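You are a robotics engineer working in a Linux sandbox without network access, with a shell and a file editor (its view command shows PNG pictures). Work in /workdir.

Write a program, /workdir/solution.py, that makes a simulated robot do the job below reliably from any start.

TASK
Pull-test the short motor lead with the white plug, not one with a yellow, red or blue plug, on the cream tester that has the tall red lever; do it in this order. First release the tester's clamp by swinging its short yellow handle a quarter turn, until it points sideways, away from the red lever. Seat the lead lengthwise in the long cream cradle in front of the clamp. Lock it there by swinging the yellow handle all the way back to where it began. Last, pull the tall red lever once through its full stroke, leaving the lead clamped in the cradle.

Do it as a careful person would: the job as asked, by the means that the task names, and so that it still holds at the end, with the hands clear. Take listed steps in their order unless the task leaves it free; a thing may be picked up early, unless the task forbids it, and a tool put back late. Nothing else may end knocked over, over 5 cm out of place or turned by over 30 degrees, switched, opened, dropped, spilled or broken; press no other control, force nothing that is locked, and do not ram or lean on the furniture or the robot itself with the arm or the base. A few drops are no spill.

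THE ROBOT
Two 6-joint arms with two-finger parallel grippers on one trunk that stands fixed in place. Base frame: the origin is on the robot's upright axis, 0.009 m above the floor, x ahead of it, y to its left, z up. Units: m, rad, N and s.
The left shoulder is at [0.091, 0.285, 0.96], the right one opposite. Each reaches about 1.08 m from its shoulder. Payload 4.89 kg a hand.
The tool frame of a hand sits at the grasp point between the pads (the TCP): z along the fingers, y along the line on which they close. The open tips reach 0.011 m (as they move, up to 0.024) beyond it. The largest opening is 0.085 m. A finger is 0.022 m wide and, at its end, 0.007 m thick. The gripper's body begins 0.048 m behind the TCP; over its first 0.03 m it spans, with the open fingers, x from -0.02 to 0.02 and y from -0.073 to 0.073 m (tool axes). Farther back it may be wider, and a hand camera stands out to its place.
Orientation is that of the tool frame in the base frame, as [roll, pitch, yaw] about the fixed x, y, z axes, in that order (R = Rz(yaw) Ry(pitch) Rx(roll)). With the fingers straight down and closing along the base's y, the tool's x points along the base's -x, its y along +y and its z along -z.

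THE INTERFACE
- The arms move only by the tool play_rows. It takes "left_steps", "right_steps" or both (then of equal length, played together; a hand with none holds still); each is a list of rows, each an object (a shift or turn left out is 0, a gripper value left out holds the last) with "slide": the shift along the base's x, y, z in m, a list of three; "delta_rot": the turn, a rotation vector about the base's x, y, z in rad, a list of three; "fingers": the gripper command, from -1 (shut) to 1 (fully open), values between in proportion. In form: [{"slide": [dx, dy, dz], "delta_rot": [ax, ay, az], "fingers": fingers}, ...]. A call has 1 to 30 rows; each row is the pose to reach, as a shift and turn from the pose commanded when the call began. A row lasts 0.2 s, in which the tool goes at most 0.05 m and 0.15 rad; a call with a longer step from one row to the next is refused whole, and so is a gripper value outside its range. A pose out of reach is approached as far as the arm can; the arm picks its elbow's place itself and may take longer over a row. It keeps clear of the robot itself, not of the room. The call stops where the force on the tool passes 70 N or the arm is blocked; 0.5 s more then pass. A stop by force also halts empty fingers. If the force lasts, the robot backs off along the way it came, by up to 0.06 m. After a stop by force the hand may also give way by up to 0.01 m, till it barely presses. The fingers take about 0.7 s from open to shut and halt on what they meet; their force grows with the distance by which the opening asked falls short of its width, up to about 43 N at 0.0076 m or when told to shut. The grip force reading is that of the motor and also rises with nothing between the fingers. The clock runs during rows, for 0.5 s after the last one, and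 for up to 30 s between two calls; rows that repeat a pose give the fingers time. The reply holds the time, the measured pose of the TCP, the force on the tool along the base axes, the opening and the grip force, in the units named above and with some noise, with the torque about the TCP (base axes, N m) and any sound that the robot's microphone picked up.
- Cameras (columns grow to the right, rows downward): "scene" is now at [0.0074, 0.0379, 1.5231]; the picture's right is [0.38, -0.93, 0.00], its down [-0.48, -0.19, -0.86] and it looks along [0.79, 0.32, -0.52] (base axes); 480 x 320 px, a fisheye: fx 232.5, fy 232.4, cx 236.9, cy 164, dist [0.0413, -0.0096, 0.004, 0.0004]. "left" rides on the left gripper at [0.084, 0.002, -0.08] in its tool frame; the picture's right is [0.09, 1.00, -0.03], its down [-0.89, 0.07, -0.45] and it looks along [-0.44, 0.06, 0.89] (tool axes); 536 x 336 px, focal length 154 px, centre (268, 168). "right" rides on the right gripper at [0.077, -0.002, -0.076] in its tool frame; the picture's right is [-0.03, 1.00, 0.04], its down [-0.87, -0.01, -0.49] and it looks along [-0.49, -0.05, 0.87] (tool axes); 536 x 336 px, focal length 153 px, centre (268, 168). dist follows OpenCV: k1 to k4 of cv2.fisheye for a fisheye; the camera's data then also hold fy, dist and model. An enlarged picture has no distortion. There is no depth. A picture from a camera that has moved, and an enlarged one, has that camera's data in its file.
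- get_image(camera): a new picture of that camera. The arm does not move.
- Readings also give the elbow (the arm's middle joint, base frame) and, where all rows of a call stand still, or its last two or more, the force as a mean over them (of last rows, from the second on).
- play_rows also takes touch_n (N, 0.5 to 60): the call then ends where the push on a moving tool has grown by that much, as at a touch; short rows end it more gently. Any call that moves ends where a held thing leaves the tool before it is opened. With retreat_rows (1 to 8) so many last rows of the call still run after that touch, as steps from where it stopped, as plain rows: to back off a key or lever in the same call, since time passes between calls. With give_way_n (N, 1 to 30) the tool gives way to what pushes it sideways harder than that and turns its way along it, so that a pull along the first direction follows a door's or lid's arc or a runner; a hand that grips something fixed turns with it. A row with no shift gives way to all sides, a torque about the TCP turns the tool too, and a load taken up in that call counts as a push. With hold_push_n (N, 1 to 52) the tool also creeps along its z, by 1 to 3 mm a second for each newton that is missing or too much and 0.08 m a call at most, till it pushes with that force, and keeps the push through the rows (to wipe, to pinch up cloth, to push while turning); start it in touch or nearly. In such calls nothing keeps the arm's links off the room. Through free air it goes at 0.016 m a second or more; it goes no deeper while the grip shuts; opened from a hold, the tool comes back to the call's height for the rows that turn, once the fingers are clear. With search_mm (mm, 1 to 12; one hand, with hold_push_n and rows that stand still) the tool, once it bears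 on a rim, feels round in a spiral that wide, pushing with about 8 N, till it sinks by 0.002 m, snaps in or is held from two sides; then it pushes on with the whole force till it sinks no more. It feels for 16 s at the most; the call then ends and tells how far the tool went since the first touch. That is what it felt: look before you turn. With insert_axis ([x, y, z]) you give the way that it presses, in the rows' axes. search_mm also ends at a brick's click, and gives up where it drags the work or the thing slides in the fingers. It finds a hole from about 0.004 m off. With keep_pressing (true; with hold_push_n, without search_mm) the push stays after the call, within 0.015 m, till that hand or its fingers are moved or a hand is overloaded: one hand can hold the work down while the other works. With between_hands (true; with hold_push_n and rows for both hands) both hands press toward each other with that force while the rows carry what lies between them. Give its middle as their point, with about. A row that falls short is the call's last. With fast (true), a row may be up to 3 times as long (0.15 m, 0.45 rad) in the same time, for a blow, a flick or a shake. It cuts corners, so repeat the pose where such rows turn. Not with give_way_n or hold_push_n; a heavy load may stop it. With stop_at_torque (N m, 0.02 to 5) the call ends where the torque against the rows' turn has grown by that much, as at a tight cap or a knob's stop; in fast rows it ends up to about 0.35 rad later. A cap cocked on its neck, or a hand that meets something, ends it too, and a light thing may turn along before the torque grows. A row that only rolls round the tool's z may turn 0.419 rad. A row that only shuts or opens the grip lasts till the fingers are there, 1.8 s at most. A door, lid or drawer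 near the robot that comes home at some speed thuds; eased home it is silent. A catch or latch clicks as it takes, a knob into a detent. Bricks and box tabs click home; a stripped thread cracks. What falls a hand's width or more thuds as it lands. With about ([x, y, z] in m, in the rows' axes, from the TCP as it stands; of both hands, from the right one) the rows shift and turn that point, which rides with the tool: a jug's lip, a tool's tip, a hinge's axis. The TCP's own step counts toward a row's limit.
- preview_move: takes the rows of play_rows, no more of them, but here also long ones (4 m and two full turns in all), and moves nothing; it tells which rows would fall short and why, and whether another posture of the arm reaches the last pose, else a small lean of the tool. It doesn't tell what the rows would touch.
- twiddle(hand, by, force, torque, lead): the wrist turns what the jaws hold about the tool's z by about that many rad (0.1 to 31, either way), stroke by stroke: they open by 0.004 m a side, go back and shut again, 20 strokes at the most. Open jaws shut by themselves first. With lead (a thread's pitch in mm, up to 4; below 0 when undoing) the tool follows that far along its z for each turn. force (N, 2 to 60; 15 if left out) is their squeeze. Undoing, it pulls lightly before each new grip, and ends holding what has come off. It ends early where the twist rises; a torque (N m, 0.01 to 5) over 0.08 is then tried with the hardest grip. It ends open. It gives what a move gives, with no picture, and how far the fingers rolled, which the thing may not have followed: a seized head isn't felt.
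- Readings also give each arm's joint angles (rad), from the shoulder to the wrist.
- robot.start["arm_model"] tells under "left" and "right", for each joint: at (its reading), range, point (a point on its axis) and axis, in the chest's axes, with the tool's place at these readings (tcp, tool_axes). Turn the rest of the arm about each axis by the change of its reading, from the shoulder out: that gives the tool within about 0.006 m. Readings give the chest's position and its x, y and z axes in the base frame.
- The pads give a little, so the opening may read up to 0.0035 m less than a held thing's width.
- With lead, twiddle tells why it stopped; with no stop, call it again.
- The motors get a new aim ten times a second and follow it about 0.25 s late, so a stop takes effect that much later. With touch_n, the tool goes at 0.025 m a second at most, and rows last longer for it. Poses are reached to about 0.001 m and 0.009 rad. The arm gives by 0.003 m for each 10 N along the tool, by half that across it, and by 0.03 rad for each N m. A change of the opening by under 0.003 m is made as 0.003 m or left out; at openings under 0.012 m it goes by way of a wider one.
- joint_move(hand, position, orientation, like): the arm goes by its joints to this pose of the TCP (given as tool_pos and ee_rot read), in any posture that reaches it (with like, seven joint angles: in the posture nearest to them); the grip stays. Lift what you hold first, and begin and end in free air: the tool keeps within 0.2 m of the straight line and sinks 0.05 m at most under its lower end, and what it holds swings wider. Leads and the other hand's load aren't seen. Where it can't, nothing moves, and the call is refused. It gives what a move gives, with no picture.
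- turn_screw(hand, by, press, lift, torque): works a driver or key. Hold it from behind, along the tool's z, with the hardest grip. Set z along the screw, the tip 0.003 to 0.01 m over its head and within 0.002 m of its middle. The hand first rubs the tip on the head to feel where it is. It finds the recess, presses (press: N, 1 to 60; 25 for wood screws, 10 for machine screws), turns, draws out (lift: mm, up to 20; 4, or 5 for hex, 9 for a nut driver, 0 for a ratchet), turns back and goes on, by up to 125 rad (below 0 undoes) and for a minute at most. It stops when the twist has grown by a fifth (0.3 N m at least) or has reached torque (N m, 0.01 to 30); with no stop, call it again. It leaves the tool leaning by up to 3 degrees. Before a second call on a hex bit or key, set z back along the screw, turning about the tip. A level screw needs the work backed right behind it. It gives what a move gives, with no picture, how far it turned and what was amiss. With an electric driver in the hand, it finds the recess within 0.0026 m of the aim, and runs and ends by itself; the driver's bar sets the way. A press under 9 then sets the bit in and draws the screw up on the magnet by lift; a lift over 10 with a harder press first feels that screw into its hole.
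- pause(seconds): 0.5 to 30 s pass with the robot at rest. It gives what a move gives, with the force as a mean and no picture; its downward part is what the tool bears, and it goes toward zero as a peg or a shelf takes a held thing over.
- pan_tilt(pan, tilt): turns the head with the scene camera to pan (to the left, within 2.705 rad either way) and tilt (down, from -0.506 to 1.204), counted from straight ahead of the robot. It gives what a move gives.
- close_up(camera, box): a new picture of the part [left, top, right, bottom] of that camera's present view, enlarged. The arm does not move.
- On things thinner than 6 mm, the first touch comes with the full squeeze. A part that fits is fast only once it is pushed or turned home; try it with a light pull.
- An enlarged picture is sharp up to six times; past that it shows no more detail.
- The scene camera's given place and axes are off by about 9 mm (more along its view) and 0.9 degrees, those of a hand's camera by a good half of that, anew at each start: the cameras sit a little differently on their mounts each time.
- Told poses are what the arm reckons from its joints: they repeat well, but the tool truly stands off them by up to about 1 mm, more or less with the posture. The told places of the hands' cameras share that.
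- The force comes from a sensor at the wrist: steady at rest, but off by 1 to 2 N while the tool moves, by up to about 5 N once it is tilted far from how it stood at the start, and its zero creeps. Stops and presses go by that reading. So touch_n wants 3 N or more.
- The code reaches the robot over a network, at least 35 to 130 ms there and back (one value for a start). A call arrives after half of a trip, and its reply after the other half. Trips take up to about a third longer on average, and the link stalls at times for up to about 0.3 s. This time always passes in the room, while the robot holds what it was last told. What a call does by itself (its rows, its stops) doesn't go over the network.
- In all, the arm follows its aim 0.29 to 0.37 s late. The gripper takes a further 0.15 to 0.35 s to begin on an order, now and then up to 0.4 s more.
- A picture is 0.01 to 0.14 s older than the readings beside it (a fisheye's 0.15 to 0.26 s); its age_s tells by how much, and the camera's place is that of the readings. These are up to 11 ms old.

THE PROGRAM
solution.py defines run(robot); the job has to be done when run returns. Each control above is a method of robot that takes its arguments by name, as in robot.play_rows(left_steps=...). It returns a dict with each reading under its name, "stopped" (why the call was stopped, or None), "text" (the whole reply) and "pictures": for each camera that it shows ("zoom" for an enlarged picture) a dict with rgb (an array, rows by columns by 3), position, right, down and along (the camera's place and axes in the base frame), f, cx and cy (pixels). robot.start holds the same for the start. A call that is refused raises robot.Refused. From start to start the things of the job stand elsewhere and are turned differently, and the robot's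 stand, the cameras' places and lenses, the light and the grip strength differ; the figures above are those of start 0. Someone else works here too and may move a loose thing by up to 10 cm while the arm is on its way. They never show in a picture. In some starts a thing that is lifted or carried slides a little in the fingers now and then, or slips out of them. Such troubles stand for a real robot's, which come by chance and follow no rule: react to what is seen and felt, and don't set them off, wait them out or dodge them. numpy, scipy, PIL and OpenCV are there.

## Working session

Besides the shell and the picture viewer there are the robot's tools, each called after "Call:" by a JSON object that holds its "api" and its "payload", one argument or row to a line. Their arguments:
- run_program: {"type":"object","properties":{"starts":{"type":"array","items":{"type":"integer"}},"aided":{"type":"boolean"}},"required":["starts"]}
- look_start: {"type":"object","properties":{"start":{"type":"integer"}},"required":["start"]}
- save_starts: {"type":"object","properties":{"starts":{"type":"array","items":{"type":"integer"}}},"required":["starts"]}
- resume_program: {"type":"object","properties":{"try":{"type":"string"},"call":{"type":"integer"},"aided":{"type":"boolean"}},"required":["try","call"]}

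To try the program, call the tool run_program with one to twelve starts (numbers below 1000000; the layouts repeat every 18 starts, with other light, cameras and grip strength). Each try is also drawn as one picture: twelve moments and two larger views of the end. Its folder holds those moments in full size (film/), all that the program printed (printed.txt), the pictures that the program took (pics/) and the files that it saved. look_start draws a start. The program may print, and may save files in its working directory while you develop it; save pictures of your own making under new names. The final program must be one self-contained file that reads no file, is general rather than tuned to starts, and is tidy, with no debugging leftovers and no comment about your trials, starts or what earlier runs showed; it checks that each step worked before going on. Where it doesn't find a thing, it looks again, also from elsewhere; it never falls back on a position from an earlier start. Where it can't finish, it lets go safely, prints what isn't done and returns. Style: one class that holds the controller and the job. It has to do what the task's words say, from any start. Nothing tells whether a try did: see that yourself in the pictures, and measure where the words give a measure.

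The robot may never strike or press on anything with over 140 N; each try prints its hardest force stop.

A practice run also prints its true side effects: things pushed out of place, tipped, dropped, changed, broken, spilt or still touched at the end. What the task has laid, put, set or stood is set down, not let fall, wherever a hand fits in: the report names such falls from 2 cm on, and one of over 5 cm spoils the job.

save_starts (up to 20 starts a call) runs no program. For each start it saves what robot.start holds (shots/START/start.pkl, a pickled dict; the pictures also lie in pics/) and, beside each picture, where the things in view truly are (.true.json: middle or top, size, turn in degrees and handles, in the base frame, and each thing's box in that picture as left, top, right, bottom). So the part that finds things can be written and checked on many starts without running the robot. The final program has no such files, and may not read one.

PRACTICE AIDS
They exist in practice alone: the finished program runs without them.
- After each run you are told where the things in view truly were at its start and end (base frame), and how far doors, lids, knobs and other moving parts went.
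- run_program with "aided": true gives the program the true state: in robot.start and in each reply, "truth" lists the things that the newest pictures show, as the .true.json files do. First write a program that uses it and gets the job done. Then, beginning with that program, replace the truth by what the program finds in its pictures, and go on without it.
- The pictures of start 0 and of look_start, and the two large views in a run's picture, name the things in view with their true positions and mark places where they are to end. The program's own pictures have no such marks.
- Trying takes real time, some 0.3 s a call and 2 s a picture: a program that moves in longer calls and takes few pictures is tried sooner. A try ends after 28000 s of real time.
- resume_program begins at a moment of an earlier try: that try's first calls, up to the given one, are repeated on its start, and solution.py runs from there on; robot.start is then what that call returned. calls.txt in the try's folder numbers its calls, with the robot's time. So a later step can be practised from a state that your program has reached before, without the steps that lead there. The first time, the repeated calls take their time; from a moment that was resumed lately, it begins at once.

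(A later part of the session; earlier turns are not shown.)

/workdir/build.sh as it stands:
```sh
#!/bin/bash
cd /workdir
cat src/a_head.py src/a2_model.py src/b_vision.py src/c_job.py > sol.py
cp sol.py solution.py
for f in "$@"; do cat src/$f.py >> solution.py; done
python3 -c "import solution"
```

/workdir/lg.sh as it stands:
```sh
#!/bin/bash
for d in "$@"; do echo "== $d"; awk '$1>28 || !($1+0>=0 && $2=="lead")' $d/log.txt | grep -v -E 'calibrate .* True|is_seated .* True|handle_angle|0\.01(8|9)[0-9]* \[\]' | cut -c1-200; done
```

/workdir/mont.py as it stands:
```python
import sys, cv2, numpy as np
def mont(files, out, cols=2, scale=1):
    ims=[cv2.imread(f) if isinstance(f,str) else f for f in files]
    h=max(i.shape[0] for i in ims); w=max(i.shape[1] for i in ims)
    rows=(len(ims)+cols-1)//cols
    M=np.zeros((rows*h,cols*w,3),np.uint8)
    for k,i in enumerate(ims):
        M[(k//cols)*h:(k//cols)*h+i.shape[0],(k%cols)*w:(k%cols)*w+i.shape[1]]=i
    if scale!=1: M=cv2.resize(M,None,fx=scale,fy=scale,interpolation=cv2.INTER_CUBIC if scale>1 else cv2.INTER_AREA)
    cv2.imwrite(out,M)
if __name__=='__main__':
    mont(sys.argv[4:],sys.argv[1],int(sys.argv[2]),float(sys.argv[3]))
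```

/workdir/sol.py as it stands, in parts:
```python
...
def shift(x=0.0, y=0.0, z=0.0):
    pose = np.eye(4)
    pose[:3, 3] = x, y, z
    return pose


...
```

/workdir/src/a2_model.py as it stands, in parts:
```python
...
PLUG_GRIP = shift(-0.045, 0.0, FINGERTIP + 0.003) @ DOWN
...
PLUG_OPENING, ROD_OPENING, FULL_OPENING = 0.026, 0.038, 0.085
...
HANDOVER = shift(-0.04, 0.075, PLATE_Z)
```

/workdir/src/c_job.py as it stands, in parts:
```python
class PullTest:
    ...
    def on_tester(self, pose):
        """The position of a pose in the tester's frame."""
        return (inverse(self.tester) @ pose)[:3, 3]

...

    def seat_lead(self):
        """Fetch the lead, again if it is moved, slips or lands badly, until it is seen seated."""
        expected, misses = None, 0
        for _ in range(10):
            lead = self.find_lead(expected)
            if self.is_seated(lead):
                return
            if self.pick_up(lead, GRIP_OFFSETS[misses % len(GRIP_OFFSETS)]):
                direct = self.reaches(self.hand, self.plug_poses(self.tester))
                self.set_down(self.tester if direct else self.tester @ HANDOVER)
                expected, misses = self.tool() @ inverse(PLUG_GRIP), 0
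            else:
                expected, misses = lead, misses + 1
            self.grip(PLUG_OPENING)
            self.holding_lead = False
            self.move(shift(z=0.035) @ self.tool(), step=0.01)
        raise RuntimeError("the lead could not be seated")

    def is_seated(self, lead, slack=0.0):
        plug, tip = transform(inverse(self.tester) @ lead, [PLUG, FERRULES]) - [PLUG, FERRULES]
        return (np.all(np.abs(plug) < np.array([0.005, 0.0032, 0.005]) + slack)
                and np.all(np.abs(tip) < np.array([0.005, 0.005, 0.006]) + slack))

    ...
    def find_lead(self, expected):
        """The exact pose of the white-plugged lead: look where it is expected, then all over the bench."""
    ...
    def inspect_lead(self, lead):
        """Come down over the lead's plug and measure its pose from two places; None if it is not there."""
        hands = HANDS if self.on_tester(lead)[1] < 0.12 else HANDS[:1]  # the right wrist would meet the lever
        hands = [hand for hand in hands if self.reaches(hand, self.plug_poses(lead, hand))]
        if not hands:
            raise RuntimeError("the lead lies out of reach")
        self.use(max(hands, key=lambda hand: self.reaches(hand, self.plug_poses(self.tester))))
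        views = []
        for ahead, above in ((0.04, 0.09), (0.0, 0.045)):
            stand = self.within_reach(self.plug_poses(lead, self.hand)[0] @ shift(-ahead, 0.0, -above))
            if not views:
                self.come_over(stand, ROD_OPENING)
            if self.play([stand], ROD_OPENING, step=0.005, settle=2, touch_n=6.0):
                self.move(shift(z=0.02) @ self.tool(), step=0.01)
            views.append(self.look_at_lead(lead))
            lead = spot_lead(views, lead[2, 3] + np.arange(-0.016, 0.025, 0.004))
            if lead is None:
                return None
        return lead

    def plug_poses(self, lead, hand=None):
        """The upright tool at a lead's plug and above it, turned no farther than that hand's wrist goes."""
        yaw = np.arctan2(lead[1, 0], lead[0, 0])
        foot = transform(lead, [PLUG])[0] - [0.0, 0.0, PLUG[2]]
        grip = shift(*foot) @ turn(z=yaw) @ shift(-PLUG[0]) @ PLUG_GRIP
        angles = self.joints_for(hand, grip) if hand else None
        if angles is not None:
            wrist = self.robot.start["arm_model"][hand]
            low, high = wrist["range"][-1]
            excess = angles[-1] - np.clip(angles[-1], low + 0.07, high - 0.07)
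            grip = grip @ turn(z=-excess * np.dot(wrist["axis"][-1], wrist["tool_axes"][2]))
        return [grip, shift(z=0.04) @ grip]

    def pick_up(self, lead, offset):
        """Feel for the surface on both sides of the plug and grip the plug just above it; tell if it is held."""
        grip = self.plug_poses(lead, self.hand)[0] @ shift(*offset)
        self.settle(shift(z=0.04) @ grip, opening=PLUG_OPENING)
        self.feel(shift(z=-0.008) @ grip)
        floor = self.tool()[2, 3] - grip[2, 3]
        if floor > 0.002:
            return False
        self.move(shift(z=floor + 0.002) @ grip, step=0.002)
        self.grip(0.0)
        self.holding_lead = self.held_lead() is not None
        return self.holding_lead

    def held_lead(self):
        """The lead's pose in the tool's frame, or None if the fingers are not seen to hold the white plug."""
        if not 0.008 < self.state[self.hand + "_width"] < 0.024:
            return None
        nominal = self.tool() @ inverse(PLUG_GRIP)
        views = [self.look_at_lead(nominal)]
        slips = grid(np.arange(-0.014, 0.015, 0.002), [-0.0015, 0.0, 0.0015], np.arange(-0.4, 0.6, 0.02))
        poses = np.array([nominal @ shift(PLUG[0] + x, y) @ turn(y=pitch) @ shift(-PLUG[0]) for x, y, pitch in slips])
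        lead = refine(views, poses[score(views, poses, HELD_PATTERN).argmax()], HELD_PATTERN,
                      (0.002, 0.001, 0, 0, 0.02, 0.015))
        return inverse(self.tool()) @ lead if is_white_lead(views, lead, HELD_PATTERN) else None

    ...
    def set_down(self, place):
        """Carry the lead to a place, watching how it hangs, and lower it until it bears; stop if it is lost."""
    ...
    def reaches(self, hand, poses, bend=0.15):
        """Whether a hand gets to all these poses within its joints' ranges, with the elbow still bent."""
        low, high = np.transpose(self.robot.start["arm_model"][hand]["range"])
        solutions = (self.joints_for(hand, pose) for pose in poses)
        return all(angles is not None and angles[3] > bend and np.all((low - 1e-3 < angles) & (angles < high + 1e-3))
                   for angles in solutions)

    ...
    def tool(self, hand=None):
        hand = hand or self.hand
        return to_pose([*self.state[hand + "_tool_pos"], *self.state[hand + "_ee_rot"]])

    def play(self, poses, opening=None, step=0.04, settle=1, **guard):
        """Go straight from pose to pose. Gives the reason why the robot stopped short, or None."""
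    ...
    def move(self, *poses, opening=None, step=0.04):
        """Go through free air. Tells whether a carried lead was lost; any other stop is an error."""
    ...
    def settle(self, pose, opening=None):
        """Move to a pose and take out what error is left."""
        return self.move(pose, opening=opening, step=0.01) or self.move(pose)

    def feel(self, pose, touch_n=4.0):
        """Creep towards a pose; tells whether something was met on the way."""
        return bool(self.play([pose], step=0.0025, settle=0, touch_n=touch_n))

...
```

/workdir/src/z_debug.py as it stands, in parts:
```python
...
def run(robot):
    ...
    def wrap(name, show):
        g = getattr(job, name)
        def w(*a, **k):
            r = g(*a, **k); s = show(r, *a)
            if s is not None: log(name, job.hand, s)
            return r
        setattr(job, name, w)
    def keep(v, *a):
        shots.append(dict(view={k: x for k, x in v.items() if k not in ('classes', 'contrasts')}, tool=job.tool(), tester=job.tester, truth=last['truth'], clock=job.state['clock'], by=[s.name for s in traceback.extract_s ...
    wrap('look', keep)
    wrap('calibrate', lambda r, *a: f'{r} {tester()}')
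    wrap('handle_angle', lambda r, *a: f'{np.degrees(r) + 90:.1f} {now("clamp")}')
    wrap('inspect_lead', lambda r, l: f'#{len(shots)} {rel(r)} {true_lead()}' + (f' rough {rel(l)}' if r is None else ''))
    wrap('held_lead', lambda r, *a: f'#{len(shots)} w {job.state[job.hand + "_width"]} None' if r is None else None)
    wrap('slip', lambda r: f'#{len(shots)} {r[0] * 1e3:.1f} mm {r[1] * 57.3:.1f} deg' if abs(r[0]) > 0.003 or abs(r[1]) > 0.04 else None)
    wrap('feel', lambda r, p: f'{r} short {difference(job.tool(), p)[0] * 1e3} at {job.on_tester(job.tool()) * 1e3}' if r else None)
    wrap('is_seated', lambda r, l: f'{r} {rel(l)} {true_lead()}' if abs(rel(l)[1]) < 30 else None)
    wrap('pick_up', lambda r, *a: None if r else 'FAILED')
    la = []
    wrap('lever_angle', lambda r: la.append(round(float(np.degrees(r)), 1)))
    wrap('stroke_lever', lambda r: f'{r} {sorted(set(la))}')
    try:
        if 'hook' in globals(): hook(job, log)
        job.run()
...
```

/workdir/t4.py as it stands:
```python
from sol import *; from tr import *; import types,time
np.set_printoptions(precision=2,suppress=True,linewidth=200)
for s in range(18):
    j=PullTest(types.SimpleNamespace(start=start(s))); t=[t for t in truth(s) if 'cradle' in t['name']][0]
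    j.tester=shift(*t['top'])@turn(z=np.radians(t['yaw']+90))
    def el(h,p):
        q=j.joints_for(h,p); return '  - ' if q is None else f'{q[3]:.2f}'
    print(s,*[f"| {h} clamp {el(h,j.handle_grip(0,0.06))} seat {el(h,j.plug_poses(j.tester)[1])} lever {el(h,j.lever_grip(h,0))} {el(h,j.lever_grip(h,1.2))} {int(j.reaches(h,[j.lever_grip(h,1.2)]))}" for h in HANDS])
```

Call:
{"api": "run_program", "payload": {
  "starts": [2,4,6,15,16],
  "aided": true
}}

```text
start 2: the program ran to its end; ended at 261 s after 146 calls; force stops 0; side effects: none; picture: runs/016_start2/film.png
truly, at the start (base frame, m): pull tester clamp middle [0.699, -0.088, 0.879], turned to 90.0 degrees (shut 0.0, open 90.0); finished motor lead middle [0.571, 0.191, 0.792], turned -84.0 degrees; pull tester cradle top [0.564, -0.088, 0.848], turned -90.0 degrees; pull tester lever middle [0.634, 0.017, 0.959], turned to -0.0 degrees (shut 0.0, open 60.0); pull tester zero button middle [0.456, -0.205, 0.835], slid to -0.0 (shut 0.0, open 0.004); finished motor lead middle [0.569, 0.154, 0.792], turned -86.0 degrees; pull tester power switch middle [0.456, -0.11, 0.842], turned to 0.0 degrees (shut 0.0, open 90.0); finished motor lead middle [0.572, 0.108, 0.792], turned -86.0 degrees; crimped lead tray middle [0.571, 0.177, 0.79], turned -88.0 degrees; finished motor lead middle [0.57, 0.243, 0.792], turned -86.0 degrees; pull tester jaw middle [0.625, -0.088, 0.855], turned to 92.0 degrees (shut 0.0, open 94.0); flux cleaner jug middle [0.782, 0.286, 0.919], turned -115.0 degrees; sleeved lead tray middle [0.372, 0.18, 0.79], turned -95.0 degrees; crimped motor lead middle [0.369, 0.157, 0.792], turned -95.0 degrees; crimped motor lead middle [0.379, 0.247, 0.792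], turned -96.0 degrees; crimped motor lead middle [0.367, 0.111, 0.792], turned -93.0 degrees
truly, at the end (base frame, m): pull tester clamp middle [0.664, -0.123, 0.879], turned to -0.0 degrees (shut 0.0, open 90.0); finished motor lead middle [0.509, 0.093, 0.797], turned 96.0 degrees; pull tester cradle top [0.564, -0.088, 0.848], turned -90.0 degrees; pull tester lever middle [0.634, 0.017, 0.959], turned to -0.0 degrees (shut 0.0, open 60.0); pull tester power switch middle [0.456, -0.11, 0.842], turned to 0.0 degrees (shut 0.0, open 90.0); finished motor lead middle [0.572, 0.108, 0.792], turned -86.0 degrees; crimped motor lead middle [0.367, 0.111, 0.792], turned -93.0 degrees; finished motor lead middle [0.569, 0.154, 0.792], turned -86.0 degrees; crimped motor lead middle [0.369, 0.157, 0.792], turned -95.0 degrees; pull tester jaw middle [0.637, -0.088, 0.867], turned to 0.0 degrees (shut 0.0, open 94.0); sleeved lead tray middle [0.372, 0.18, 0.79], turned -95.0 degrees; crimped lead tray middle [0.571, 0.177, 0.79], turned -88.0 degrees; finished motor lead middle [0.57, 0.243, 0.792], turned -86.0 degrees; crimped motor lead middle [0.379, 0.247, 0.792], turned -96.0 degrees; pull tester zero button middle [0.456, -0.205, 0.835], slid to -0.0 (shut 0.0, open 0.004); flux cleaner jug middle [0.782, 0.286, 0.919], turned -115.0 degrees
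truly, parts that move: pull tester clamp turns from 0 (shut) to 90 (open) degrees: 90 at the start, -0 to 90 on the way, -0 at the end; pull tester lever turns from 0 (shut) to 60 (open) degrees: -0 at the start, -0 to -0 on the way, -0 at the end; pull tester zero button slides from 0 (shut) to 4 (open) mm: -0 at the start, -0 to -0 on the way, -0 at the end; pull tester power switch turns from 0 (shut) to 90 (open) degrees: 0 at the start, 0 to 0 on the way, 0 at the end; pull tester jaw turns from 0 (shut) to 94 (open) degrees: 92 at the start, -0 to 92 on the way, 0 at the end; sleeve heater heat dial turns from 0 (shut) to 100 (open) degrees: 0 at the start, 0 to 0 on the way, 0 at the end; sleeve heater nozzle slides from 0 (shut) to 80 (open) mm: 0 at the start, 0 to 0 on the way, 0 at the end
Stopped: the lead could not be seated. Not done: seat the lead with the white plug; lock the clamp; pull the lever; check that the lead is still clamped.

start 4: the program ran to its end; ended at 160 s after 90 calls; force stops 0; side effects: none; picture: runs/016_start4/film.png
truly, at the start (base frame, m): pull tester clamp middle [0.729, -0.127, 0.869], turned to 90.0 degrees (shut 0.0, open 90.0); finished motor lead middle [0.648, 0.268, 0.782], turned -93.0 degrees; pull tester cradle top [0.595, -0.114, 0.838], turned -95.0 degrees; pull tester lever middle [0.673, -0.016, 0.949], turned to -0.0 degrees (shut 0.0, open 60.0); pull tester zero button middle [0.477, -0.222, 0.825], slid to -0.0 (shut 0.0, open 0.004); pull tester jaw middle [0.656, -0.12, 0.846], turned to 92.0 degrees (shut 0.0, open 94.0); pull tester power switch middle [0.485, -0.127, 0.832], turned to 0.0 degrees (shut 0.0, open 90.0); finished motor lead middle [0.635, 0.167, 0.782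], turned -98.0 degrees; finished motor lead middle [0.642, 0.213, 0.782], turned -98.0 degrees; crimped motor lead middle [0.42, 0.195, 0.782], turned -89.0 degrees; crimped motor lead middle [0.419, 0.241, 0.782], turned -91.0 degrees; sleeved lead tray middle [0.42, 0.264, 0.78], turned -91.0 degrees; crimped lead tray middle [0.648, 0.235, 0.78], turned -100.0 degrees
truly, at the end (base frame, m): pull tester clamp middle [0.691, -0.158, 0.869], turned to 0.0 degrees (shut 0.0, open 90.0); finished motor lead middle [0.595, -0.114, 0.843], turned -95.0 degrees; pull tester cradle top [0.595, -0.114, 0.838], turned -95.0 degrees; pull tester lever middle [0.673, -0.016, 0.949], turned to -0.0 degrees (shut 0.0, open 60.0); pull tester jaw middle [0.667, -0.121, 0.857], turned to 0.0 degrees (shut 0.0, open 94.0); pull tester power switch middle [0.485, -0.127, 0.832], turned to 0.0 degrees (shut 0.0, open 90.0); pull tester zero button middle [0.477, -0.222, 0.825], slid to -0.0 (shut 0.0, open 0.004); shaft tube middle [0.819, 0.008, 0.824], turned 55.0 degrees; finished motor lead middle [0.635, 0.167, 0.782], turned -98.0 degrees
truly, parts that move: pull tester clamp turns from 0 (shut) to 90 (open) degrees: 90 at the start, -0 to 90 on the way, 0 at the end; pull tester lever turns from 0 (shut) to 60 (open) degrees: -0 at the start, -0 to -0 on the way, -0 at the end; pull tester zero button slides from 0 (shut) to 4 (open) mm: -0 at the start, -0 to -0 on the way, -0 at the end; pull tester jaw turns from 0 (shut) to 94 (open) degrees: 92 at the start, -0 to 92 on the way, 0 at the end; pull tester power switch turns from 0 (shut) to 90 (open) degrees: 0 at the start, 0 to 0 on the way, 0 at the end; sleeve heater heat dial turns from 0 (shut) to 100 (open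) degrees: 0 at the start, 0 to 0 on the way, 0 at the end; sleeve heater fan turns from 0 (shut) to 360 (open) degrees: 0 at the start, 0 to 0 on the way, 0 at the end; sleeve heater nozzle slides from 0 (shut) to 80 (open) mm: 0 at the start, 0 to 0 on the way, 0 at the end
Done: the lead with the white plug is pull-tested and stays clamped in the cradle.

start 6: the program ran to its end; ended at 176 s after 94 calls; force stops 0; side effects: none; picture: runs/016_start6/film.png
truly, at the start (base frame, m): pull tester clamp middle [0.687, -0.145, 0.87], turned to 90.0 degrees (shut 0.0, open 90.0); finished motor lead middle [0.584, 0.19, 0.784], turned -96.0 degrees; pull tester cradle top [0.552, -0.136, 0.839], turned -94.0 degrees; pull tester lever middle [0.628, -0.036, 0.95], turned to -0.0 degrees (shut 0.0, open 60.0); finished motor lead middle [0.567, 0.144, 0.784], turned -93.0 degrees; finished motor lead middle [0.564, 0.097, 0.784], turned -94.0 degrees; crimped lead tray middle [0.571, 0.166, 0.781], turned -96.0 degrees; finished motor lead middle [0.579, 0.232, 0.784], turned -94.0 degrees; pull tester zero button middle [0.437, -0.246, 0.827], slid to -0.0 (shut 0.0, open 0.004); pull tester jaw middle [0.613, -0.14, 0.847], turned to 92.0 degrees (shut 0.0, open 94.0); shaft tube middle [0.768, 0.212, 0.825], turned -4.0 degrees; sleeved lead tray middle [0.365, 0.187, 0.781], turned -89.0 degrees; crimped motor lead middle [0.368, 0.118, 0.784], turned -86.0 degrees; crimped motor lead middle [0.365, 0.164, 0.784], turned -89.0 degrees; pull tester power switch middle [0.443, -0.152, 0.833], turned to 0.0 degrees (shut 0.0, open 90.0); crimped motor lead middle [0.365, 0.254, 0.784], turned -89.0 degrees
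truly, at the end (base frame, m): pull tester clamp middle [0.65, -0.178, 0.87], turned to 0.0 degrees (shut 0.0, open 90.0); finished motor lead middle [0.553, -0.137, 0.842], turned 86.0 degrees; pull tester cradle top [0.552, -0.136, 0.839], turned -94.0 degrees; pull tester lever middle [0.628, -0.036, 0.95], turned to -0.0 degrees (shut 0.0, open 60.0); pull tester jaw middle [0.624, -0.141, 0.859], turned to 0.0 degrees (shut 0.0, open 94.0); pull tester power switch middle [0.443, -0.152, 0.833], turned to 0.0 degrees (shut 0.0, open 90.0); pull tester zero button middle [0.437, -0.246, 0.827], slid to -0.0 (shut 0.0, open 0.004); finished motor lead middle [0.564, 0.099, 0.784], turned -95.0 degrees; finished motor lead middle [0.567, 0.144, 0.784], turned -93.0 degrees; crimped motor lead middle [0.368, 0.118, 0.784], turned -86.0 degrees
truly, parts that move: pull tester clamp turns from 0 (shut) to 90 (open) degrees: 90 at the start, -0 to 90 on the way, 0 at the end; pull tester lever turns from 0 (shut) to 60 (open) degrees: -0 at the start, -0 to -0 on the way, -0 at the end; pull tester zero button slides from 0 (shut) to 4 (open) mm: -0 at the start, -0 to -0 on the way, -0 at the end; pull tester jaw turns from 0 (shut) to 94 (open) degrees: 92 at the start, -0 to 92 on the way, 0 at the end; pull tester power switch turns from 0 (shut) to 90 (open) degrees: 0 at the start, 0 to 0 on the way, 0 at the end; sleeve heater heat dial turns from 0 (shut) to 100 (open) degrees: 0 at the start, 0 to 0 on the way, 0 at the end; sleeve heater fan turns from 0 (shut) to 360 (open) degrees: 0 at the start, 0 to 0 on the way, 0 at the end; sleeve heater nozzle slides from 0 (shut) to 80 (open) mm: 0 at the start, 0 to 0 on the way, 0 at the end
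Done: the lead with the white plug is pull-tested and stays clamped in the cradle.

start 15: the program ran to its end; ended at 292 s after 153 calls; force stops 0; side effects: none; picture: runs/016_start15/film.png
truly, at the start (base frame, m): pull tester clamp middle [0.716, 0.062, 0.881], turned to 90.0 degrees (shut 0.0, open 90.0); finished motor lead middle [0.655, 0.418, 0.795], turned -88.0 degrees; pull tester cradle top [0.581, 0.064, 0.85], turned -91.0 degrees; pull tester lever middle [0.652, 0.168, 0.961], turned to -0.0 degrees (shut 0.0, open 60.0); finished motor lead middle [0.648, 0.37, 0.795], turned -85.0 degrees; finished motor lead middle [0.648, 0.459, 0.795], turned -86.0 degrees; crimped lead tray middle [0.649, 0.393, 0.792], turned -87.0 degrees; finished motor lead middle [0.651, 0.324, 0.795], turned -86.0 degrees; pull tester zero button middle [0.472, -0.053, 0.838], slid to -0.0 (shut 0.0, open 0.004); pull tester power switch middle [0.473, 0.042, 0.844], turned to 0.0 degrees (shut 0.0, open 90.0); sleeved lead tray middle [0.425, 0.392, 0.792], turned -87.0 degrees; crimped motor lead middle [0.426, 0.368, 0.795], turned -87.0 degrees; pull tester jaw middle [0.642, 0.063, 0.858], turned to 92.0 degrees (shut 0.0, open 94.0); crimped motor lead middle [0.431, 0.323, 0.795], turned -85.0 degrees; crimped motor lead middle [0.423, 0.459, 0.795], turned -88.0 degrees; sleeve heater heat dial middle [0.48, 0.677, 0.844], turned to 0.0 degrees (shut 0.0, open 100.0)
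truly, at the end (base frame, m): pull tester clamp middle [0.681, 0.027, 0.881], turned to -0.0 degrees (shut 0.0, open 90.0); finished motor lead middle [0.525, 0.282, 0.791], turned -91.0 degrees; pull tester cradle top [0.581, 0.064, 0.85], turned -91.0 degrees; pull tester lever middle [0.652, 0.168, 0.961], turned to -0.0 degrees (shut 0.0, open 60.0); crimped motor lead middle [0.431, 0.323, 0.795], turned -85.0 degrees; crimped motor lead middle [0.426, 0.368, 0.795], turned -87.0 degrees; sleeved lead tray middle [0.425, 0.392, 0.792], turned -87.0 degrees; finished motor lead middle [0.651, 0.324, 0.795], turned -86.0 degrees; pull tester power switch middle [0.473, 0.042, 0.844], turned to 0.0 degrees (shut 0.0, open 90.0); finished motor lead middle [0.648, 0.37, 0.795], turned -85.0 degrees; pull tester jaw middle [0.654, 0.063, 0.87], turned to 0.0 degrees (shut 0.0, open 94.0); crimped motor lead middle [0.423, 0.458, 0.795], turned -88.0 degrees; crimped lead tray middle [0.649, 0.393, 0.792], turned -87.0 degrees; finished motor lead middle [0.648, 0.459, 0.795], turned -86.0 degrees; pull tester zero button middle [0.472, -0.053, 0.838], slid to -0.0 (shut 0.0, open 0.004)
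truly, parts that move: pull tester clamp turns from 0 (shut) to 90 (open) degrees: 90 at the start, -0 to 90 on the way, -0 at the end; pull tester lever turns from 0 (shut) to 60 (open) degrees: -0 at the start, -0 to -0 on the way, -0 at the end; pull tester zero button slides from 0 (shut) to 4 (open) mm: -0 at the start, -0 to -0 on the way, -0 at the end; pull tester power switch turns from 0 (shut) to 90 (open) degrees: 0 at the start, 0 to 0 on the way, 0 at the end; pull tester jaw turns from 0 (shut) to 94 (open) degrees: 92 at the start, -0 to 92 on the way, 0 at the end; sleeve heater heat dial turns from 0 (shut) to 100 (open) degrees: 0 at the start, 0 to 0 on the way, 0 at the end; sleeve heater power switch turns from 0 (shut) to 90 (open) degrees: 0 at the start, 0 to 0 on the way, 0 at the end
Stopped: the lead could not be seated. Not done: seat the lead with the white plug; lock the clamp; pull the lever; check that the lead is still clamped.

start 16: the program ran to its end; ended at 157 s after 90 calls; force stops 0; side effects: none; picture: runs/016_start16/film.png
truly, at the start (base frame, m): pull tester clamp middle [0.791, 0.127, 0.881], turned to 90.0 degrees (shut 0.0, open 90.0); finished motor lead middle [0.661, 0.43, 0.794], turned -85.0 degrees; pull tester cradle top [0.656, 0.123, 0.85], turned -89.0 degrees; pull tester lever middle [0.723, 0.23, 0.961], turned to -0.0 degrees (shut 0.0, open 60.0); pull tester zero button middle [0.551, 0.003, 0.837], slid to -0.0 (shut 0.0, open 0.004); crimped motor lead middle [0.45, 0.463, 0.794], turned -94.0 degrees; sleeved lead tray middle [0.445, 0.397, 0.792], turned -93.0 degrees; finished motor lead middle [0.673, 0.47, 0.794], turned -92.0 degrees; finished motor lead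 middle [0.664, 0.381, 0.794], turned -91.0 degrees; pull tester power switch middle [0.548, 0.098, 0.843], turned to 0.0 degrees (shut 0.0, open 90.0); crimped motor lead middle [0.443, 0.374, 0.794], turned -93.0 degrees; crimped lead tray middle [0.667, 0.404, 0.792], turned -93.0 degrees; finished motor lead middle [0.662, 0.335, 0.794], turned -92.0 degrees; crimped motor lead middle [0.443, 0.327, 0.794], turned -91.0 degrees; sleeve heater heat dial middle [0.533, 0.733, 0.843], turned to 0.0 degrees (shut 0.0, open 100.0); pull tester jaw middle [0.717, 0.125, 0.857], turned to 92.0 degrees (shut 0.0, open 94.0)
truly, at the end (base frame, m): pull tester clamp middle [0.757, 0.091, 0.881], turned to 0.0 degrees (shut 0.0, open 90.0); finished motor lead middle [0.655, 0.124, 0.855], turned -89.0 degrees; pull tester cradle top [0.656, 0.123, 0.85], turned -89.0 degrees; pull tester lever middle [0.723, 0.23, 0.961], turned to -0.0 degrees (shut 0.0, open 60.0); pull tester jaw middle [0.728, 0.125, 0.869], turned to 0.0 degrees (shut 0.0, open 94.0); pull tester power switch middle [0.548, 0.098, 0.843], turned to 0.0 degrees (shut 0.0, open 90.0); pull tester zero button middle [0.551, 0.003, 0.837], slid to -0.0 (shut 0.0, open 0.004); lid middle [0.9, 0.257, 0.929], turned -33.0 degrees; finished motor lead middle [0.662, 0.335, 0.794], turned -92.0 degrees; finished motor lead middle [0.664, 0.381, 0.794], turned -91.0 degrees; smoothie bottle middle [0.9, 0.257, 0.859], turned -33.0 degrees; crimped motor lead middle [0.443, 0.327, 0.794], turned -91.0 degrees; crimped lead tray middle [0.667, 0.404, 0.792], turned -93.0 degrees
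truly, parts that move: pull tester clamp turns from 0 (shut) to 90 (open) degrees: 90 at the start, -0 to 90 on the way, 0 at the end; pull tester lever turns from 0 (shut) to 60 (open) degrees: -0 at the start, -0 to -0 on the way, -0 at the end; pull tester zero button slides from 0 (shut) to 4 (open) mm: -0 at the start, -0 to -0 on the way, -0 at the end; pull tester power switch turns from 0 (shut) to 90 (open) degrees: 0 at the start, 0 to 0 on the way, 0 at the end; sleeve heater heat dial turns from 0 (shut) to 100 (open) degrees: 0 at the start, 0 to 0 on the way, 0 at the end; pull tester jaw turns from 0 (shut) to 94 (open) degrees: 92 at the start, -0 to 92 on the way, 0 at the end
Done: the lead with the white plug is pull-tested and stays clamped in the cradle.
```

```bash
cd /workdir && for d in runs/016_*; do ./lg.sh $d | grep -v -E "lead in hand|feel left True|slip left|lead lies" | cut -c1-150 | sed 's/  */ /g' | head -14; done
```

```text
== runs/016_start15
 80.0 inspect_lead left #10 [ 68.1 355.5 -61.3 0. -0.7 1.6] true [ 68.2 355.6 -60.8 0. 0. 2.9] tilt 0
 95.9 STAGED DROP at [-91.5 354.2 1.4]
 111.7 inspect_lead left #15 [-47.1 356.2 -53. -0. -1.5 3.4] true [-47.8 355.8 -50.8 0. 0. 3.9] tilt 0
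 133.1 STAGED DROP at [-99.7 217.5 12.7]
 148.3 inspect_lead left #23 [-60.3 217.9 -65.1 -0. -0.6 -0.9] true [-59.7 217.6 -64.8 0. 0. -0.1] tilt 0
 155.1 pick_up left FAILED
 166.8 inspect_lead left #26 [-60. 217.5 -65.4 0. -0.8 -1.4] true [-59.7 217.6 -64.8 0. 0. -0.1] tilt 0
 173.4 pick_up left FAILED
 185.5 inspect_lead left #29 [-60.5 217.6 -65. -0. -0.5 -1.4] true [-59.7 217.6 -64.8 0. 0. -0.1] tilt 0
 192.4 pick_up left FAILED
 203.9 inspect_lead left #32 [-59.4 217.6 -66. 0. -1.1 -1.3] true [-59.7 217.6 -64.8 0. 0. -0.1] tilt 0
 210.7 pick_up left FAILED
 222.6 inspect_lead left #35 [-60.6 217.7 -64.6 -0. -0.3 -1.4] true [-59.7 217.6 -64.8 0. 0. -0.1] tilt 0
== runs/016_start16
 78.6 inspect_lead left #10 [ 11.8 306.8 -61.6 0. -0.2 4.5] true [ 12.2 305.9 -61.4 0. 0. 3.7] tilt 0
 101.7 STAGED DROP at [-100. 89. 32.6]
 116.8 inspect_lead left #19 [-53.3 89.8 -21.3 0. -0.5 -1. ] true [-53.7 88.4 -20.4 0. 0. -0.3] tilt 0
 154.7 inspect_lead left #29 [-1.4 0.7 0.2 0. -0. 0.1] true [-0.7 0.1 -0.4 0. 0. -0.3] tilt 0
== runs/016_start2
 79.7 inspect_lead left #10 [ 8.4 279.7 -62.6 -0. -0.9 6.1] true [ 7.4 279.5 -62.1 0. 0. 5.9] tilt 0
 100.5 STAGED DROP at [-100.3 194.5 24.6]
 115.9 inspect_lead left #18 [-54.8 181.3 -47.2 -0. -1.8 6.5] true [ -54.8 181.6 -57.1 0. 0. -174.1] tilt 172
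 121.7 pick_up left FAILED
 132.8 inspect_lead left #21 [-53.8 181.1 -48.6 -0. -2.9 6.4] true [ -54.8 181.6 -57.1 0. 0. -174.1] tilt 172
 138.4 pick_up left FAILED
 149.9 inspect_lead left #24 [-53.9 181.2 -48.5 0. -2.7 6. ] true [ -54.8 181.6 -57.1 0. 0. -174.1] tilt 172
 155.4 pick_up left FAILED
 166.3 inspect_lead left #27 [-53.4 181.3 -49.4 0. -2.9 6.2] true [ -54.8 181.6 -57.1 0. 0. -174.1] tilt 172
 171.8 pick_up left FAILED
 182.9 inspect_lead left #30 [-54. 181.7 -48.9 0. -2.9 6.7] true [ -54.8 181.6 -57.1 0. 0. -174.1] tilt 172
 188.5 pick_up left FAILED
 199.5 inspect_lead left #33 [-55.1 181.5 -49.6 0. -6.8 6.1] true [ -54.8 181.6 -57.1 0. 0. -174.1] tilt 172
== runs/016_start4
 79.1 inspect_lead left #10 [ 18.7 385.9 -60.3 0. 0.4 2.5] true [ 19.3 385.2 -61.8 0. 0. 2. ] tilt 0
 103.6 STAGED DROP at [-100. 93.4 40.5]
 118.7 inspect_lead left #19 [-52.2 94.1 -19.8 -0. -0.3 -0.9] true [-51.4 92.9 -20.8 0. 0. 0. ] tilt 0
 157.3 inspect_lead left #29 [-1.1 0.4 1. 0. 0.1 0.6] true [-0.1 0. -0.8 0. 0. 0. ] tilt 0
== runs/016_start6
 79.7 inspect_lead left #10 [ 8.8 327.8 -61. 0. 0.3 -2.6] true [ 9.4 327.5 -60.9 0. 0. -2.1] tilt 0
 101.2 STAGED DROP at [-99.9 216.7 12.8]
 132.7 inspect_lead left #19 [-60.6 182.9 -63.6 0. -0.8 -7.5] true [-59.8 182.4 -67.9 0. 0. 173. ] tilt 176
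 173.6 inspect_lead left #29 [ 0.8 -0.1 1.1 -0. -0.4 -0.9] true [ 1. -0.9 -2.9 0. 0. 180. ] tilt 176
```

```bash
cd /workdir && for s in 15 2; do grep -E "feel|held_lead" runs/016_start$s/log.txt | sed 's/  */ /g' | sed -n 2,8p; done; cat > shot.py <<'E'
import pickle, sys, os
from PIL import Image
ims=[]
for a in sys.argv[3:]:
    r,i=a.split(':'); S=pickle.load(open(f'runs/{r}/shots.pkl','rb'))
    Image.fromarray(S[int(i)-1]['view']['rgb']).save(f'tmp/h{len(ims)}.png'); ims.append(f'tmp/h{len(ims)}.png')
os.system(f'python3 mont.py tmp/m.png {sys.argv[1]} {sys.argv[2]} '+' '.join(ims))
E
python3 shot.py 2 0.9 016_start15:21 016_start15:23 016_start2:16 016_start2:18
```

```text
 119.6 feel left True short [-0.3 -0.1 -8.3] at [-91.9 353.7 -27.4]
 155.1 feel left True short [ -0.4 0.1 -19.7] at [-104.9 218.5 -27.3]
 173.4 feel left True short [ 0.1 -0.6 -19.9] at [-111.1 222.4 -27.6]
 192.4 feel left True short [ -0.5 -0.3 -19.6] at [-99.1 215.8 -27.4]
 210.7 feel left True short [ -0.6 0.4 -20.9] at [-110. 215.4 -27.5]
 229.5 feel left True short [ 0.4 0.1 -18.9] at [-99.9 221.5 -27.3]
 248.1 feel left True short [ -0.5 0.3 -21.6] at [-103.9 218.3 -27.5]
 121.7 feel left True short [ 0.1 -0. -33.2] at [-99.8 176.2 3. ]
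 138.4 feel left True short [ 0.4 -0.1 -35.5] at [-105.5 178.5 2.9]
 155.4 feel left True short [ 0.2 -0. -35.5] at [-92.8 174.1 3.2]
 171.8 feel left True short [ -0.6 0.4 -36.4] at [-103.4 172.4 3. ]
 188.5 feel left True short [ 0.4 0.5 -35.9] at [-93.8 179.5 3. ]
 204.8 feel left True short [ -0.5 0.4 -39.8] at [-99.6 176.3 3. ]
 221.7 feel left True short [ 0.5 0.4 -33.4] at [-106.4 177.9 2.9]
```

View /workdir/tmp/m.png

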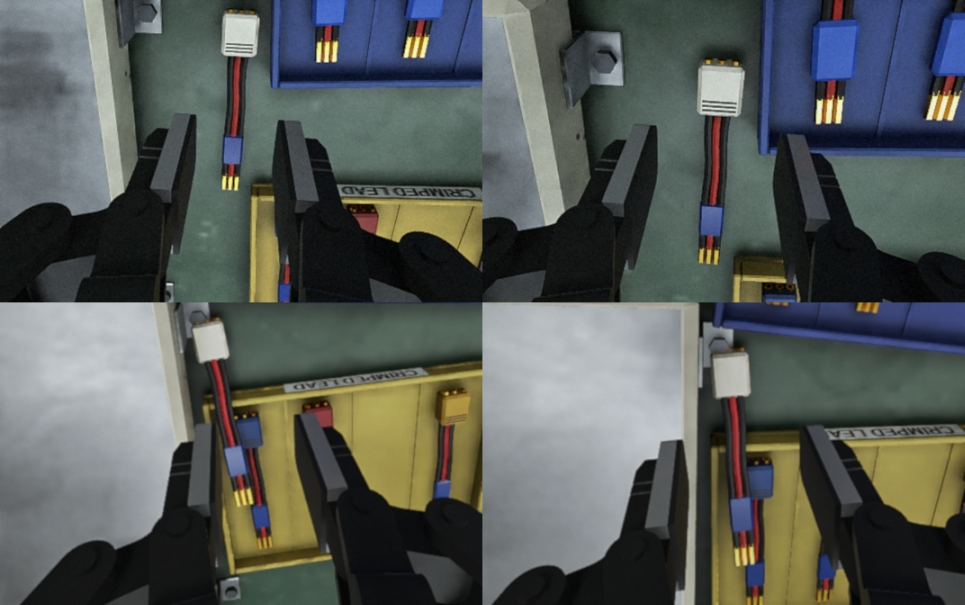

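```bash
cd /workdir && python3 - <<'E'
p='src/c_job.py'; s=open(p).read()
a=s.index("    def seat_lead(self):"); b=s.index("    def is_seated(")
s=s[:a]+'''    def seat_lead(self):
        """Fetch the lead, again if it is moved, slips or lands badly, until it is seen seated."""
        lead = None
        for _ in range(10):
            lead = self.find_lead(expected=lead)
            if self.is_seated(lead):
                return
            if self.pick_up(lead):
                direct = self.reaches(self.hand, self.plug_poses(self.tester))
                self.set_down(self.tester if direct else self.tester @ HANDOVER)
                lead = self.tool() @ inverse(PLUG_GRIP)
            self.grip(PLUG_OPENING)
            self.holding_lead = False
            self.move(shift(z=0.035) @ self.tool(), step=0.01)
        raise RuntimeError("the lead could not be seated")

'''+s[b:]
a=s.index("    def pick_up(self"); b=s.index("    def held_lead(self):")
s=s[:a]+'''    def pick_up(self, lead):
        """Feel for the surface on both sides of the plug and grip the plug just above it; tell if it is held."""
        grip, above = self.plug_poses(lead, self.hand)
        self.settle(above, opening=PLUG_OPENING)
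        unloaded = np.array(self.state[self.hand + "_torque"])
        self.feel(shift(z=-0.008) @ grip)
        floor = self.tool()[2, 3] - grip[2, 3]
        if floor > 0.002:
            away = np.cross(self.state[self.hand + "_torque"] - unloaded, [0.0, 0.0, 1.0])
            self.drag_plug(lead, 0.014 * away / (np.linalg.norm(away) + 1e-9))
            return False
        self.move(shift(z=floor + 0.002) @ grip, step=0.002)
        self.grip(0.0)
        self.holding_lead = self.held_lead() is not None
        return self.holding_lead

    def drag_plug(self, lead, slide):
        """Where no finger fits in beside the plug: press on it with the shut fingertips and slide it clear."""
        grip, above = self.plug_poses(lead, self.hand)
        self.move(above, step=0.01)
        self.grip(0.0)
        if self.feel(grip):
            self.play([shift(*slide) @ self.tool()], step=0.002, hold_push_n=5.0)
        self.move(shift(z=0.04) @ self.tool(), step=0.01)

'''+s[b:]
s=s.replace("return [grip, shift(z=0.04) @ grip]","return [grip, shift(z=0.048) @ grip]").replace("((0.04, 0.09), (0.0, 0.045))","((0.04, 0.09), (0.0, 0.048))")
open(p,'w').write(s)
p='src/a2_model.py'; s=open(p).read()
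import re
s=re.sub(r"GRIP_OFFSETS = .*\n","",s)
open(p,'w').write(s)
p='src/z_debug.py'; s=open(p).read()
s=s.replace("    la = []\n","    wrap('drag_plug', lambda r, l, d: f'{d * 1e3}')\n    la = []\n")
s=s.replace("at {job.on_tester(job.tool()) * 1e3}' if r","at {job.on_tester(job.tool()) * 1e3} F {job.state[job.hand + \"_ft_force\"]} T {job.state[job.hand + \"_torque\"]}' if r")
open(p,'w').write(s)
E
./build.sh z_debug y_drop; python3 t4.py 2>&1 | tail -20 | cut -c1-150
```

```text
0 | left clamp 0.98 seat 1.68 lever 1.25 2.42 1 | right clamp 0.58 seat 1.39 lever   -  1.56 1
1 | left clamp   -  seat 1.09 lever 0.77 1.88 1 | right clamp 1.27 seat 1.91 lever 1.18 2.28 1
2 | left clamp 0.78 seat 1.47 lever 1.16 2.18 1 | right clamp 1.24 seat 1.84 lever 1.08 2.10 1
3 | left clamp   -  seat 0.86 lever 0.57 1.71 1 | right clamp 1.19 seat 1.88 lever 1.16 2.37 1
4 | left clamp 0.41 seat 1.34 lever 0.95 2.10 1 | right clamp 1.21 seat 1.82 lever 1.04 2.05 1
5 | left clamp 0.93 seat 1.66 lever 1.19 2.42 1 | right clamp   -  seat 1.17 lever   -  1.41 1
6 | left clamp 0.60 seat 1.38 lever 1.06 2.11 1 | right clamp 1.39 seat 1.95 lever 1.24 2.18 1
7 | left clamp   -  seat 0.29 lever   -  1.52 1 | right clamp 0.77 seat 1.63 lever 0.77 2.16 1
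8 | left clamp   -  seat 0.93 lever 0.60 1.76 1 | right clamp 0.96 seat 1.73 lever 0.93 2.20 1
9 | left clamp 0.94 seat 1.65 lever 1.23 2.39 1 | right clamp   -  seat 1.10 lever   -  1.41 1
10 | left clamp   -  seat 1.16 lever 0.67 1.99 1 | right clamp 0.58 seat 1.48 lever 0.31 1.85 1
11 | left clamp 1.00 seat 1.61 lever 1.32 2.29 1 | right clamp 0.93 seat 1.64 lever 0.74 1.92 1
12 | left clamp   -  seat 1.04 lever 0.38 1.91 1 | right clamp 0.87 seat 1.62 lever 0.69 1.93 1
13 | left clamp   -  seat 1.13 lever 0.63 1.96 1 | right clamp 0.59 seat 1.49 lever 0.37 1.86 1
14 | left clamp   -  seat 0.67 lever 0.35 1.59 1 | right clamp 1.53 seat 2.12 lever 1.50 2.62 1
15 | left clamp 1.12 seat 1.76 lever 1.36 2.49 1 | right clamp 0.79 seat 1.48 lever 0.36 1.65 1
16 | left clamp 0.92 seat 1.66 lever 1.18 2.42 1 | right clamp   -  seat 1.12 lever   -  1.36 1
17 | left clamp   -  seat 0.89 lever 0.32 1.79 1 | right clamp 0.58 seat 1.52 lever 0.48 2.00 1
```

Call:
{"api": "run_program", "payload": {
  "starts": [2,15],
  "aided": true
}}

```text
start 2: the program ran to its end; ended at 199 s after 113 calls; force stops 0; side effects: none; picture: runs/017_start2/film.png
truly, at the start (base frame, m): pull tester clamp middle [0.699, -0.088, 0.879], turned to 90.0 degrees (shut 0.0, open 90.0); finished motor lead middle [0.571, 0.191, 0.792], turned -84.0 degrees; pull tester cradle top [0.564, -0.088, 0.848], turned -90.0 degrees; pull tester lever middle [0.634, 0.017, 0.959], turned to -0.0 degrees (shut 0.0, open 60.0); pull tester zero button middle [0.456, -0.205, 0.835], slid to -0.0 (shut 0.0, open 0.004); finished motor lead middle [0.569, 0.154, 0.792], turned -86.0 degrees; pull tester power switch middle [0.456, -0.11, 0.842], turned to 0.0 degrees (shut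 0.0, open 90.0); finished motor lead middle [0.572, 0.108, 0.792], turned -86.0 degrees; crimped lead tray middle [0.571, 0.177, 0.79], turned -88.0 degrees; finished motor lead middle [0.57, 0.243, 0.792], turned -86.0 degrees; pull tester jaw middle [0.625, -0.088, 0.855], turned to 92.0 degrees (shut 0.0, open 94.0); flux cleaner jug middle [0.782, 0.286, 0.919], turned -115.0 degrees; sleeved lead tray middle [0.372, 0.18, 0.79], turned -95.0 degrees; crimped motor lead middle [0.369, 0.157, 0.792], turned -95.0 degrees; crimped motor lead middle [0.379, 0.247, 0.792], turned -96.0 degrees; crimped motor lead middle [0.367, 0.111, 0.792], turned -93.0 degrees
truly, at the end (base frame, m): pull tester clamp middle [0.664, -0.123, 0.879], turned to -0.0 degrees (shut 0.0, open 90.0); finished motor lead middle [0.566, -0.088, 0.851], turned 90.0 degrees; pull tester cradle top [0.564, -0.088, 0.848], turned -90.0 degrees; pull tester lever middle [0.634, 0.017, 0.959], turned to -0.0 degrees (shut 0.0, open 60.0); pull tester jaw middle [0.637, -0.088, 0.867], turned to 0.0 degrees (shut 0.0, open 94.0); pull tester power switch middle [0.456, -0.11, 0.842], turned to 0.0 degrees (shut 0.0, open 90.0); pull tester zero button middle [0.456, -0.205, 0.835], slid to -0.0 (shut 0.0, open 0.004); finished motor lead middle [0.572, 0.108, 0.792], turned -86.0 degrees; finished motor lead middle [0.569, 0.154, 0.792], turned -86.0 degrees; crimped motor lead middle [0.367, 0.111, 0.792], turned -93.0 degrees; crimped lead tray middle [0.571, 0.177, 0.79], turned -88.0 degrees; shim tube middle [0.84, 0.022, 0.834], turned 53.0 degrees; crimped motor lead middle [0.369, 0.157, 0.792], turned -95.0 degrees
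truly, parts that move: pull tester clamp turns from 0 (shut) to 90 (open) degrees: 90 at the start, -0 to 90 on the way, -0 at the end; pull tester lever turns from 0 (shut) to 60 (open) degrees: -0 at the start, -0 to -0 on the way, -0 at the end; pull tester zero button slides from 0 (shut) to 4 (open) mm: -0 at the start, -0 to -0 on the way, -0 at the end; pull tester power switch turns from 0 (shut) to 90 (open) degrees: 0 at the start, 0 to 0 on the way, 0 at the end; pull tester jaw turns from 0 (shut) to 94 (open) degrees: 92 at the start, -0 to 92 on the way, 0 at the end; sleeve heater heat dial turns from 0 (shut) to 100 (open) degrees: 0 at the start, 0 to 0 on the way, 0 at the end; sleeve heater nozzle slides from 0 (shut) to 80 (open) mm: 0 at the start, 0 to 0 on the way, 0 at the end
Done: the lead with the white plug is pull-tested and stays clamped in the cradle.

start 15: the program ran to its end; ended at 231 s after 124 calls; force stops 0; side effects: none; picture: runs/017_start15/film.png
truly, at the start (base frame, m): pull tester clamp middle [0.716, 0.062, 0.881], turned to 90.0 degrees (shut 0.0, open 90.0); finished motor lead middle [0.655, 0.418, 0.795], turned -88.0 degrees; pull tester cradle top [0.581, 0.064, 0.85], turned -91.0 degrees; pull tester lever middle [0.652, 0.168, 0.961], turned to -0.0 degrees (shut 0.0, open 60.0); finished motor lead middle [0.648, 0.37, 0.795], turned -85.0 degrees; finished motor lead middle [0.648, 0.459, 0.795], turned -86.0 degrees; crimped lead tray middle [0.649, 0.393, 0.792], turned -87.0 degrees; finished motor lead middle [0.651, 0.324, 0.795], turned -86.0 degrees; pull tester zero button middle [0.472, -0.053, 0.838], slid to -0.0 (shut 0.0, open 0.004); pull tester power switch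 middle [0.473, 0.042, 0.844], turned to 0.0 degrees (shut 0.0, open 90.0); sleeved lead tray middle [0.425, 0.392, 0.792], turned -87.0 degrees; crimped motor lead middle [0.426, 0.368, 0.795], turned -87.0 degrees; pull tester jaw middle [0.642, 0.063, 0.858], turned to 92.0 degrees (shut 0.0, open 94.0); crimped motor lead middle [0.431, 0.323, 0.795], turned -85.0 degrees; crimped motor lead middle [0.423, 0.459, 0.795], turned -88.0 degrees; sleeve heater heat dial middle [0.48, 0.677, 0.844], turned to 0.0 degrees (shut 0.0, open 100.0)
truly, at the end (base frame, m): pull tester clamp middle [0.681, 0.027, 0.881], turned to -0.0 degrees (shut 0.0, open 90.0); finished motor lead middle [0.582, 0.064, 0.856], turned -91.0 degrees; pull tester cradle top [0.581, 0.064, 0.85], turned -91.0 degrees; pull tester lever middle [0.652, 0.168, 0.961], turned to -0.0 degrees (shut 0.0, open 60.0); pull tester jaw middle [0.654, 0.063, 0.87], turned to 0.0 degrees (shut 0.0, open 94.0); pull tester power switch middle [0.473, 0.042, 0.844], turned to 0.0 degrees (shut 0.0, open 90.0); pull tester zero button middle [0.472, -0.053, 0.838], slid to -0.0 (shut 0.0, open 0.004); finished motor lead middle [0.651, 0.324, 0.795], turned -86.0 degrees; circlip tube middle [0.833, -0.071, 0.836], turned 177.0 degrees; crimped motor lead middle [0.431, 0.323, 0.795], turned -85.0 degrees
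truly, parts that move: pull tester clamp turns from 0 (shut) to 90 (open) degrees: 90 at the start, -0 to 90 on the way, -0 at the end; pull tester lever turns from 0 (shut) to 60 (open) degrees: -0 at the start, -0 to -0 on the way, -0 at the end; pull tester zero button slides from 0 (shut) to 4 (open) mm: -0 at the start, -0 to -0 on the way, -0 at the end; pull tester power switch turns from 0 (shut) to 90 (open) degrees: 0 at the start, 0 to 0 on the way, 0 at the end; pull tester jaw turns from 0 (shut) to 94 (open) degrees: 92 at the start, -0 to 92 on the way, 0 at the end; sleeve heater heat dial turns from 0 (shut) to 100 (open) degrees: 0 at the start, 0 to 0 on the way, 0 at the end; sleeve heater power switch turns from 0 (shut) to 90 (open) degrees: 0 at the start, 0 to 0 on the way, 0 at the end
Done: the lead with the white plug is pull-tested and stays clamped in the cradle.
```

```bash
cd /workdir && for d in runs/017_*; do ./lg.sh $d | grep -v -E "lead in hand|slip left|lead lies" | sed 's/  */ /g' | cut -c1-150 | head -20; done
```

```text
== runs/017_start15
 81.4 inspect_lead left #10 [ 70.1 355.1 -60.7 0. 0.1 3.2] true [ 70.3 355.2 -60.9 0. 0. 2.6] tilt 0
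 90.2 feel left True short [-0.3 0.3 -4.5] at [ 25.5 352.3 -37.6] F [0.0, -0.3, 0.7] T [0.03, -0.02, 0.01]
 98.1 STAGED DROP at [-89.6 351.5 1.4]
 113.8 inspect_lead left #15 [-45.8 353.8 -51.7 0. -0.9 2.3] true [-45.7 354. -50.9 0. 0. 1.6] tilt 0
 122.3 feel left True short [-0.2 0.1 -6.4] at [-90.7 351.9 -27.6] F [0.1, -0.2, 1.2] T [0.05, -0.03, 0.01]
 131.4 ! left [ 0.5 -0.3 0.1] 0.0 ['stopped in row 5 (left hand): the held thing left the tool; the commanded pose is now the measured one']
 149.8 inspect_lead left #22 [-55.4 344.8 -51.3 0. 0.6 0.2] true [-55.6 344.9 -50.9 0. 0. 0.6] tilt 0
 158.5 feel left True short [-0.4 0.6 -4.8] at [-100. 344. -27.5] F [0.7, -0.4, 0.5] T [0.05, 0.07, -0.01]
 165.6 STAGED DROP at [-100.9 344.7 1.8]
 181.2 inspect_lead left #27 [-57.5 346.3 -51.6 0. -0.9 -1.5] true [-57.6 345.9 -50.9 0. 0. -1.4] tilt 0
 189.8 feel left True short [-0.2 0.2 -6.3] at [-102.3 347.3 -27.6] F [0.2, -0.7, 0.4] T [0.11, -0.02, -0.02]
 215.9 feel left True short [-0.3 -0.2 -8.5] at [-44.7 0.2 27. ] F [0.3, -0.2, 1.0] T [0.01, 0.01, -0.01]
 227.8 inspect_lead left #39 [ 1. 0.7 -0.9 0. -1.1 -0.3] true [ 0.8 0.5 0.1 0. 0. -0.4] tilt 0
== runs/017_start2
 80.1 inspect_lead left #10 [ 6.4 279.1 -59.5 0. 0.5 6.1] true [ 7.3 279.6 -60.9 0. 0. 5.9] tilt 0
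 88.7 feel left True short [-0.3 -0. -3.9] at [-37.9 274.4 -36.7] F [-0.1, -0.1, 1.1] T [0.01, -0.01, 0.02]
 102.2 STAGED DROP at [-100.4 191. 26.1]
 117.5 inspect_lead left #18 [-55.4 203.3 -45.4 0. -4.5 -17.3] true [-52.9 203.7 -55.9 0. 0. 161.9] tilt 171
 139.9 STAGED DROP at [-99.8 82.2 27. ]
 155.8 inspect_lead left #26 [-52.6 74.3 -18. 0. -0.6 -1.9] true [-52.2 74.7 -21.9 0. 0. 178.9] tilt 176
 164.4 feel left True short [-0.2 0.4 -4.1] at [-97.5 75.4 4.2] F [-0.4, 0.2, 1.4] T [-0.03, -0.05, 0.01]
 184.3 feel left True short [-0.3 -0.4 -8.9] at [-44.7 0.4 27.4] F [-0.2, 0.1, 1.6] T [-0.02, -0.04, 0.01]
 196.4 inspect_lead left #36 [ 1.6 0.3 1. 0. -0.8 0.7] true [ 1.7 0.6 -1.9 0. 0. 179.9] tilt 176
```

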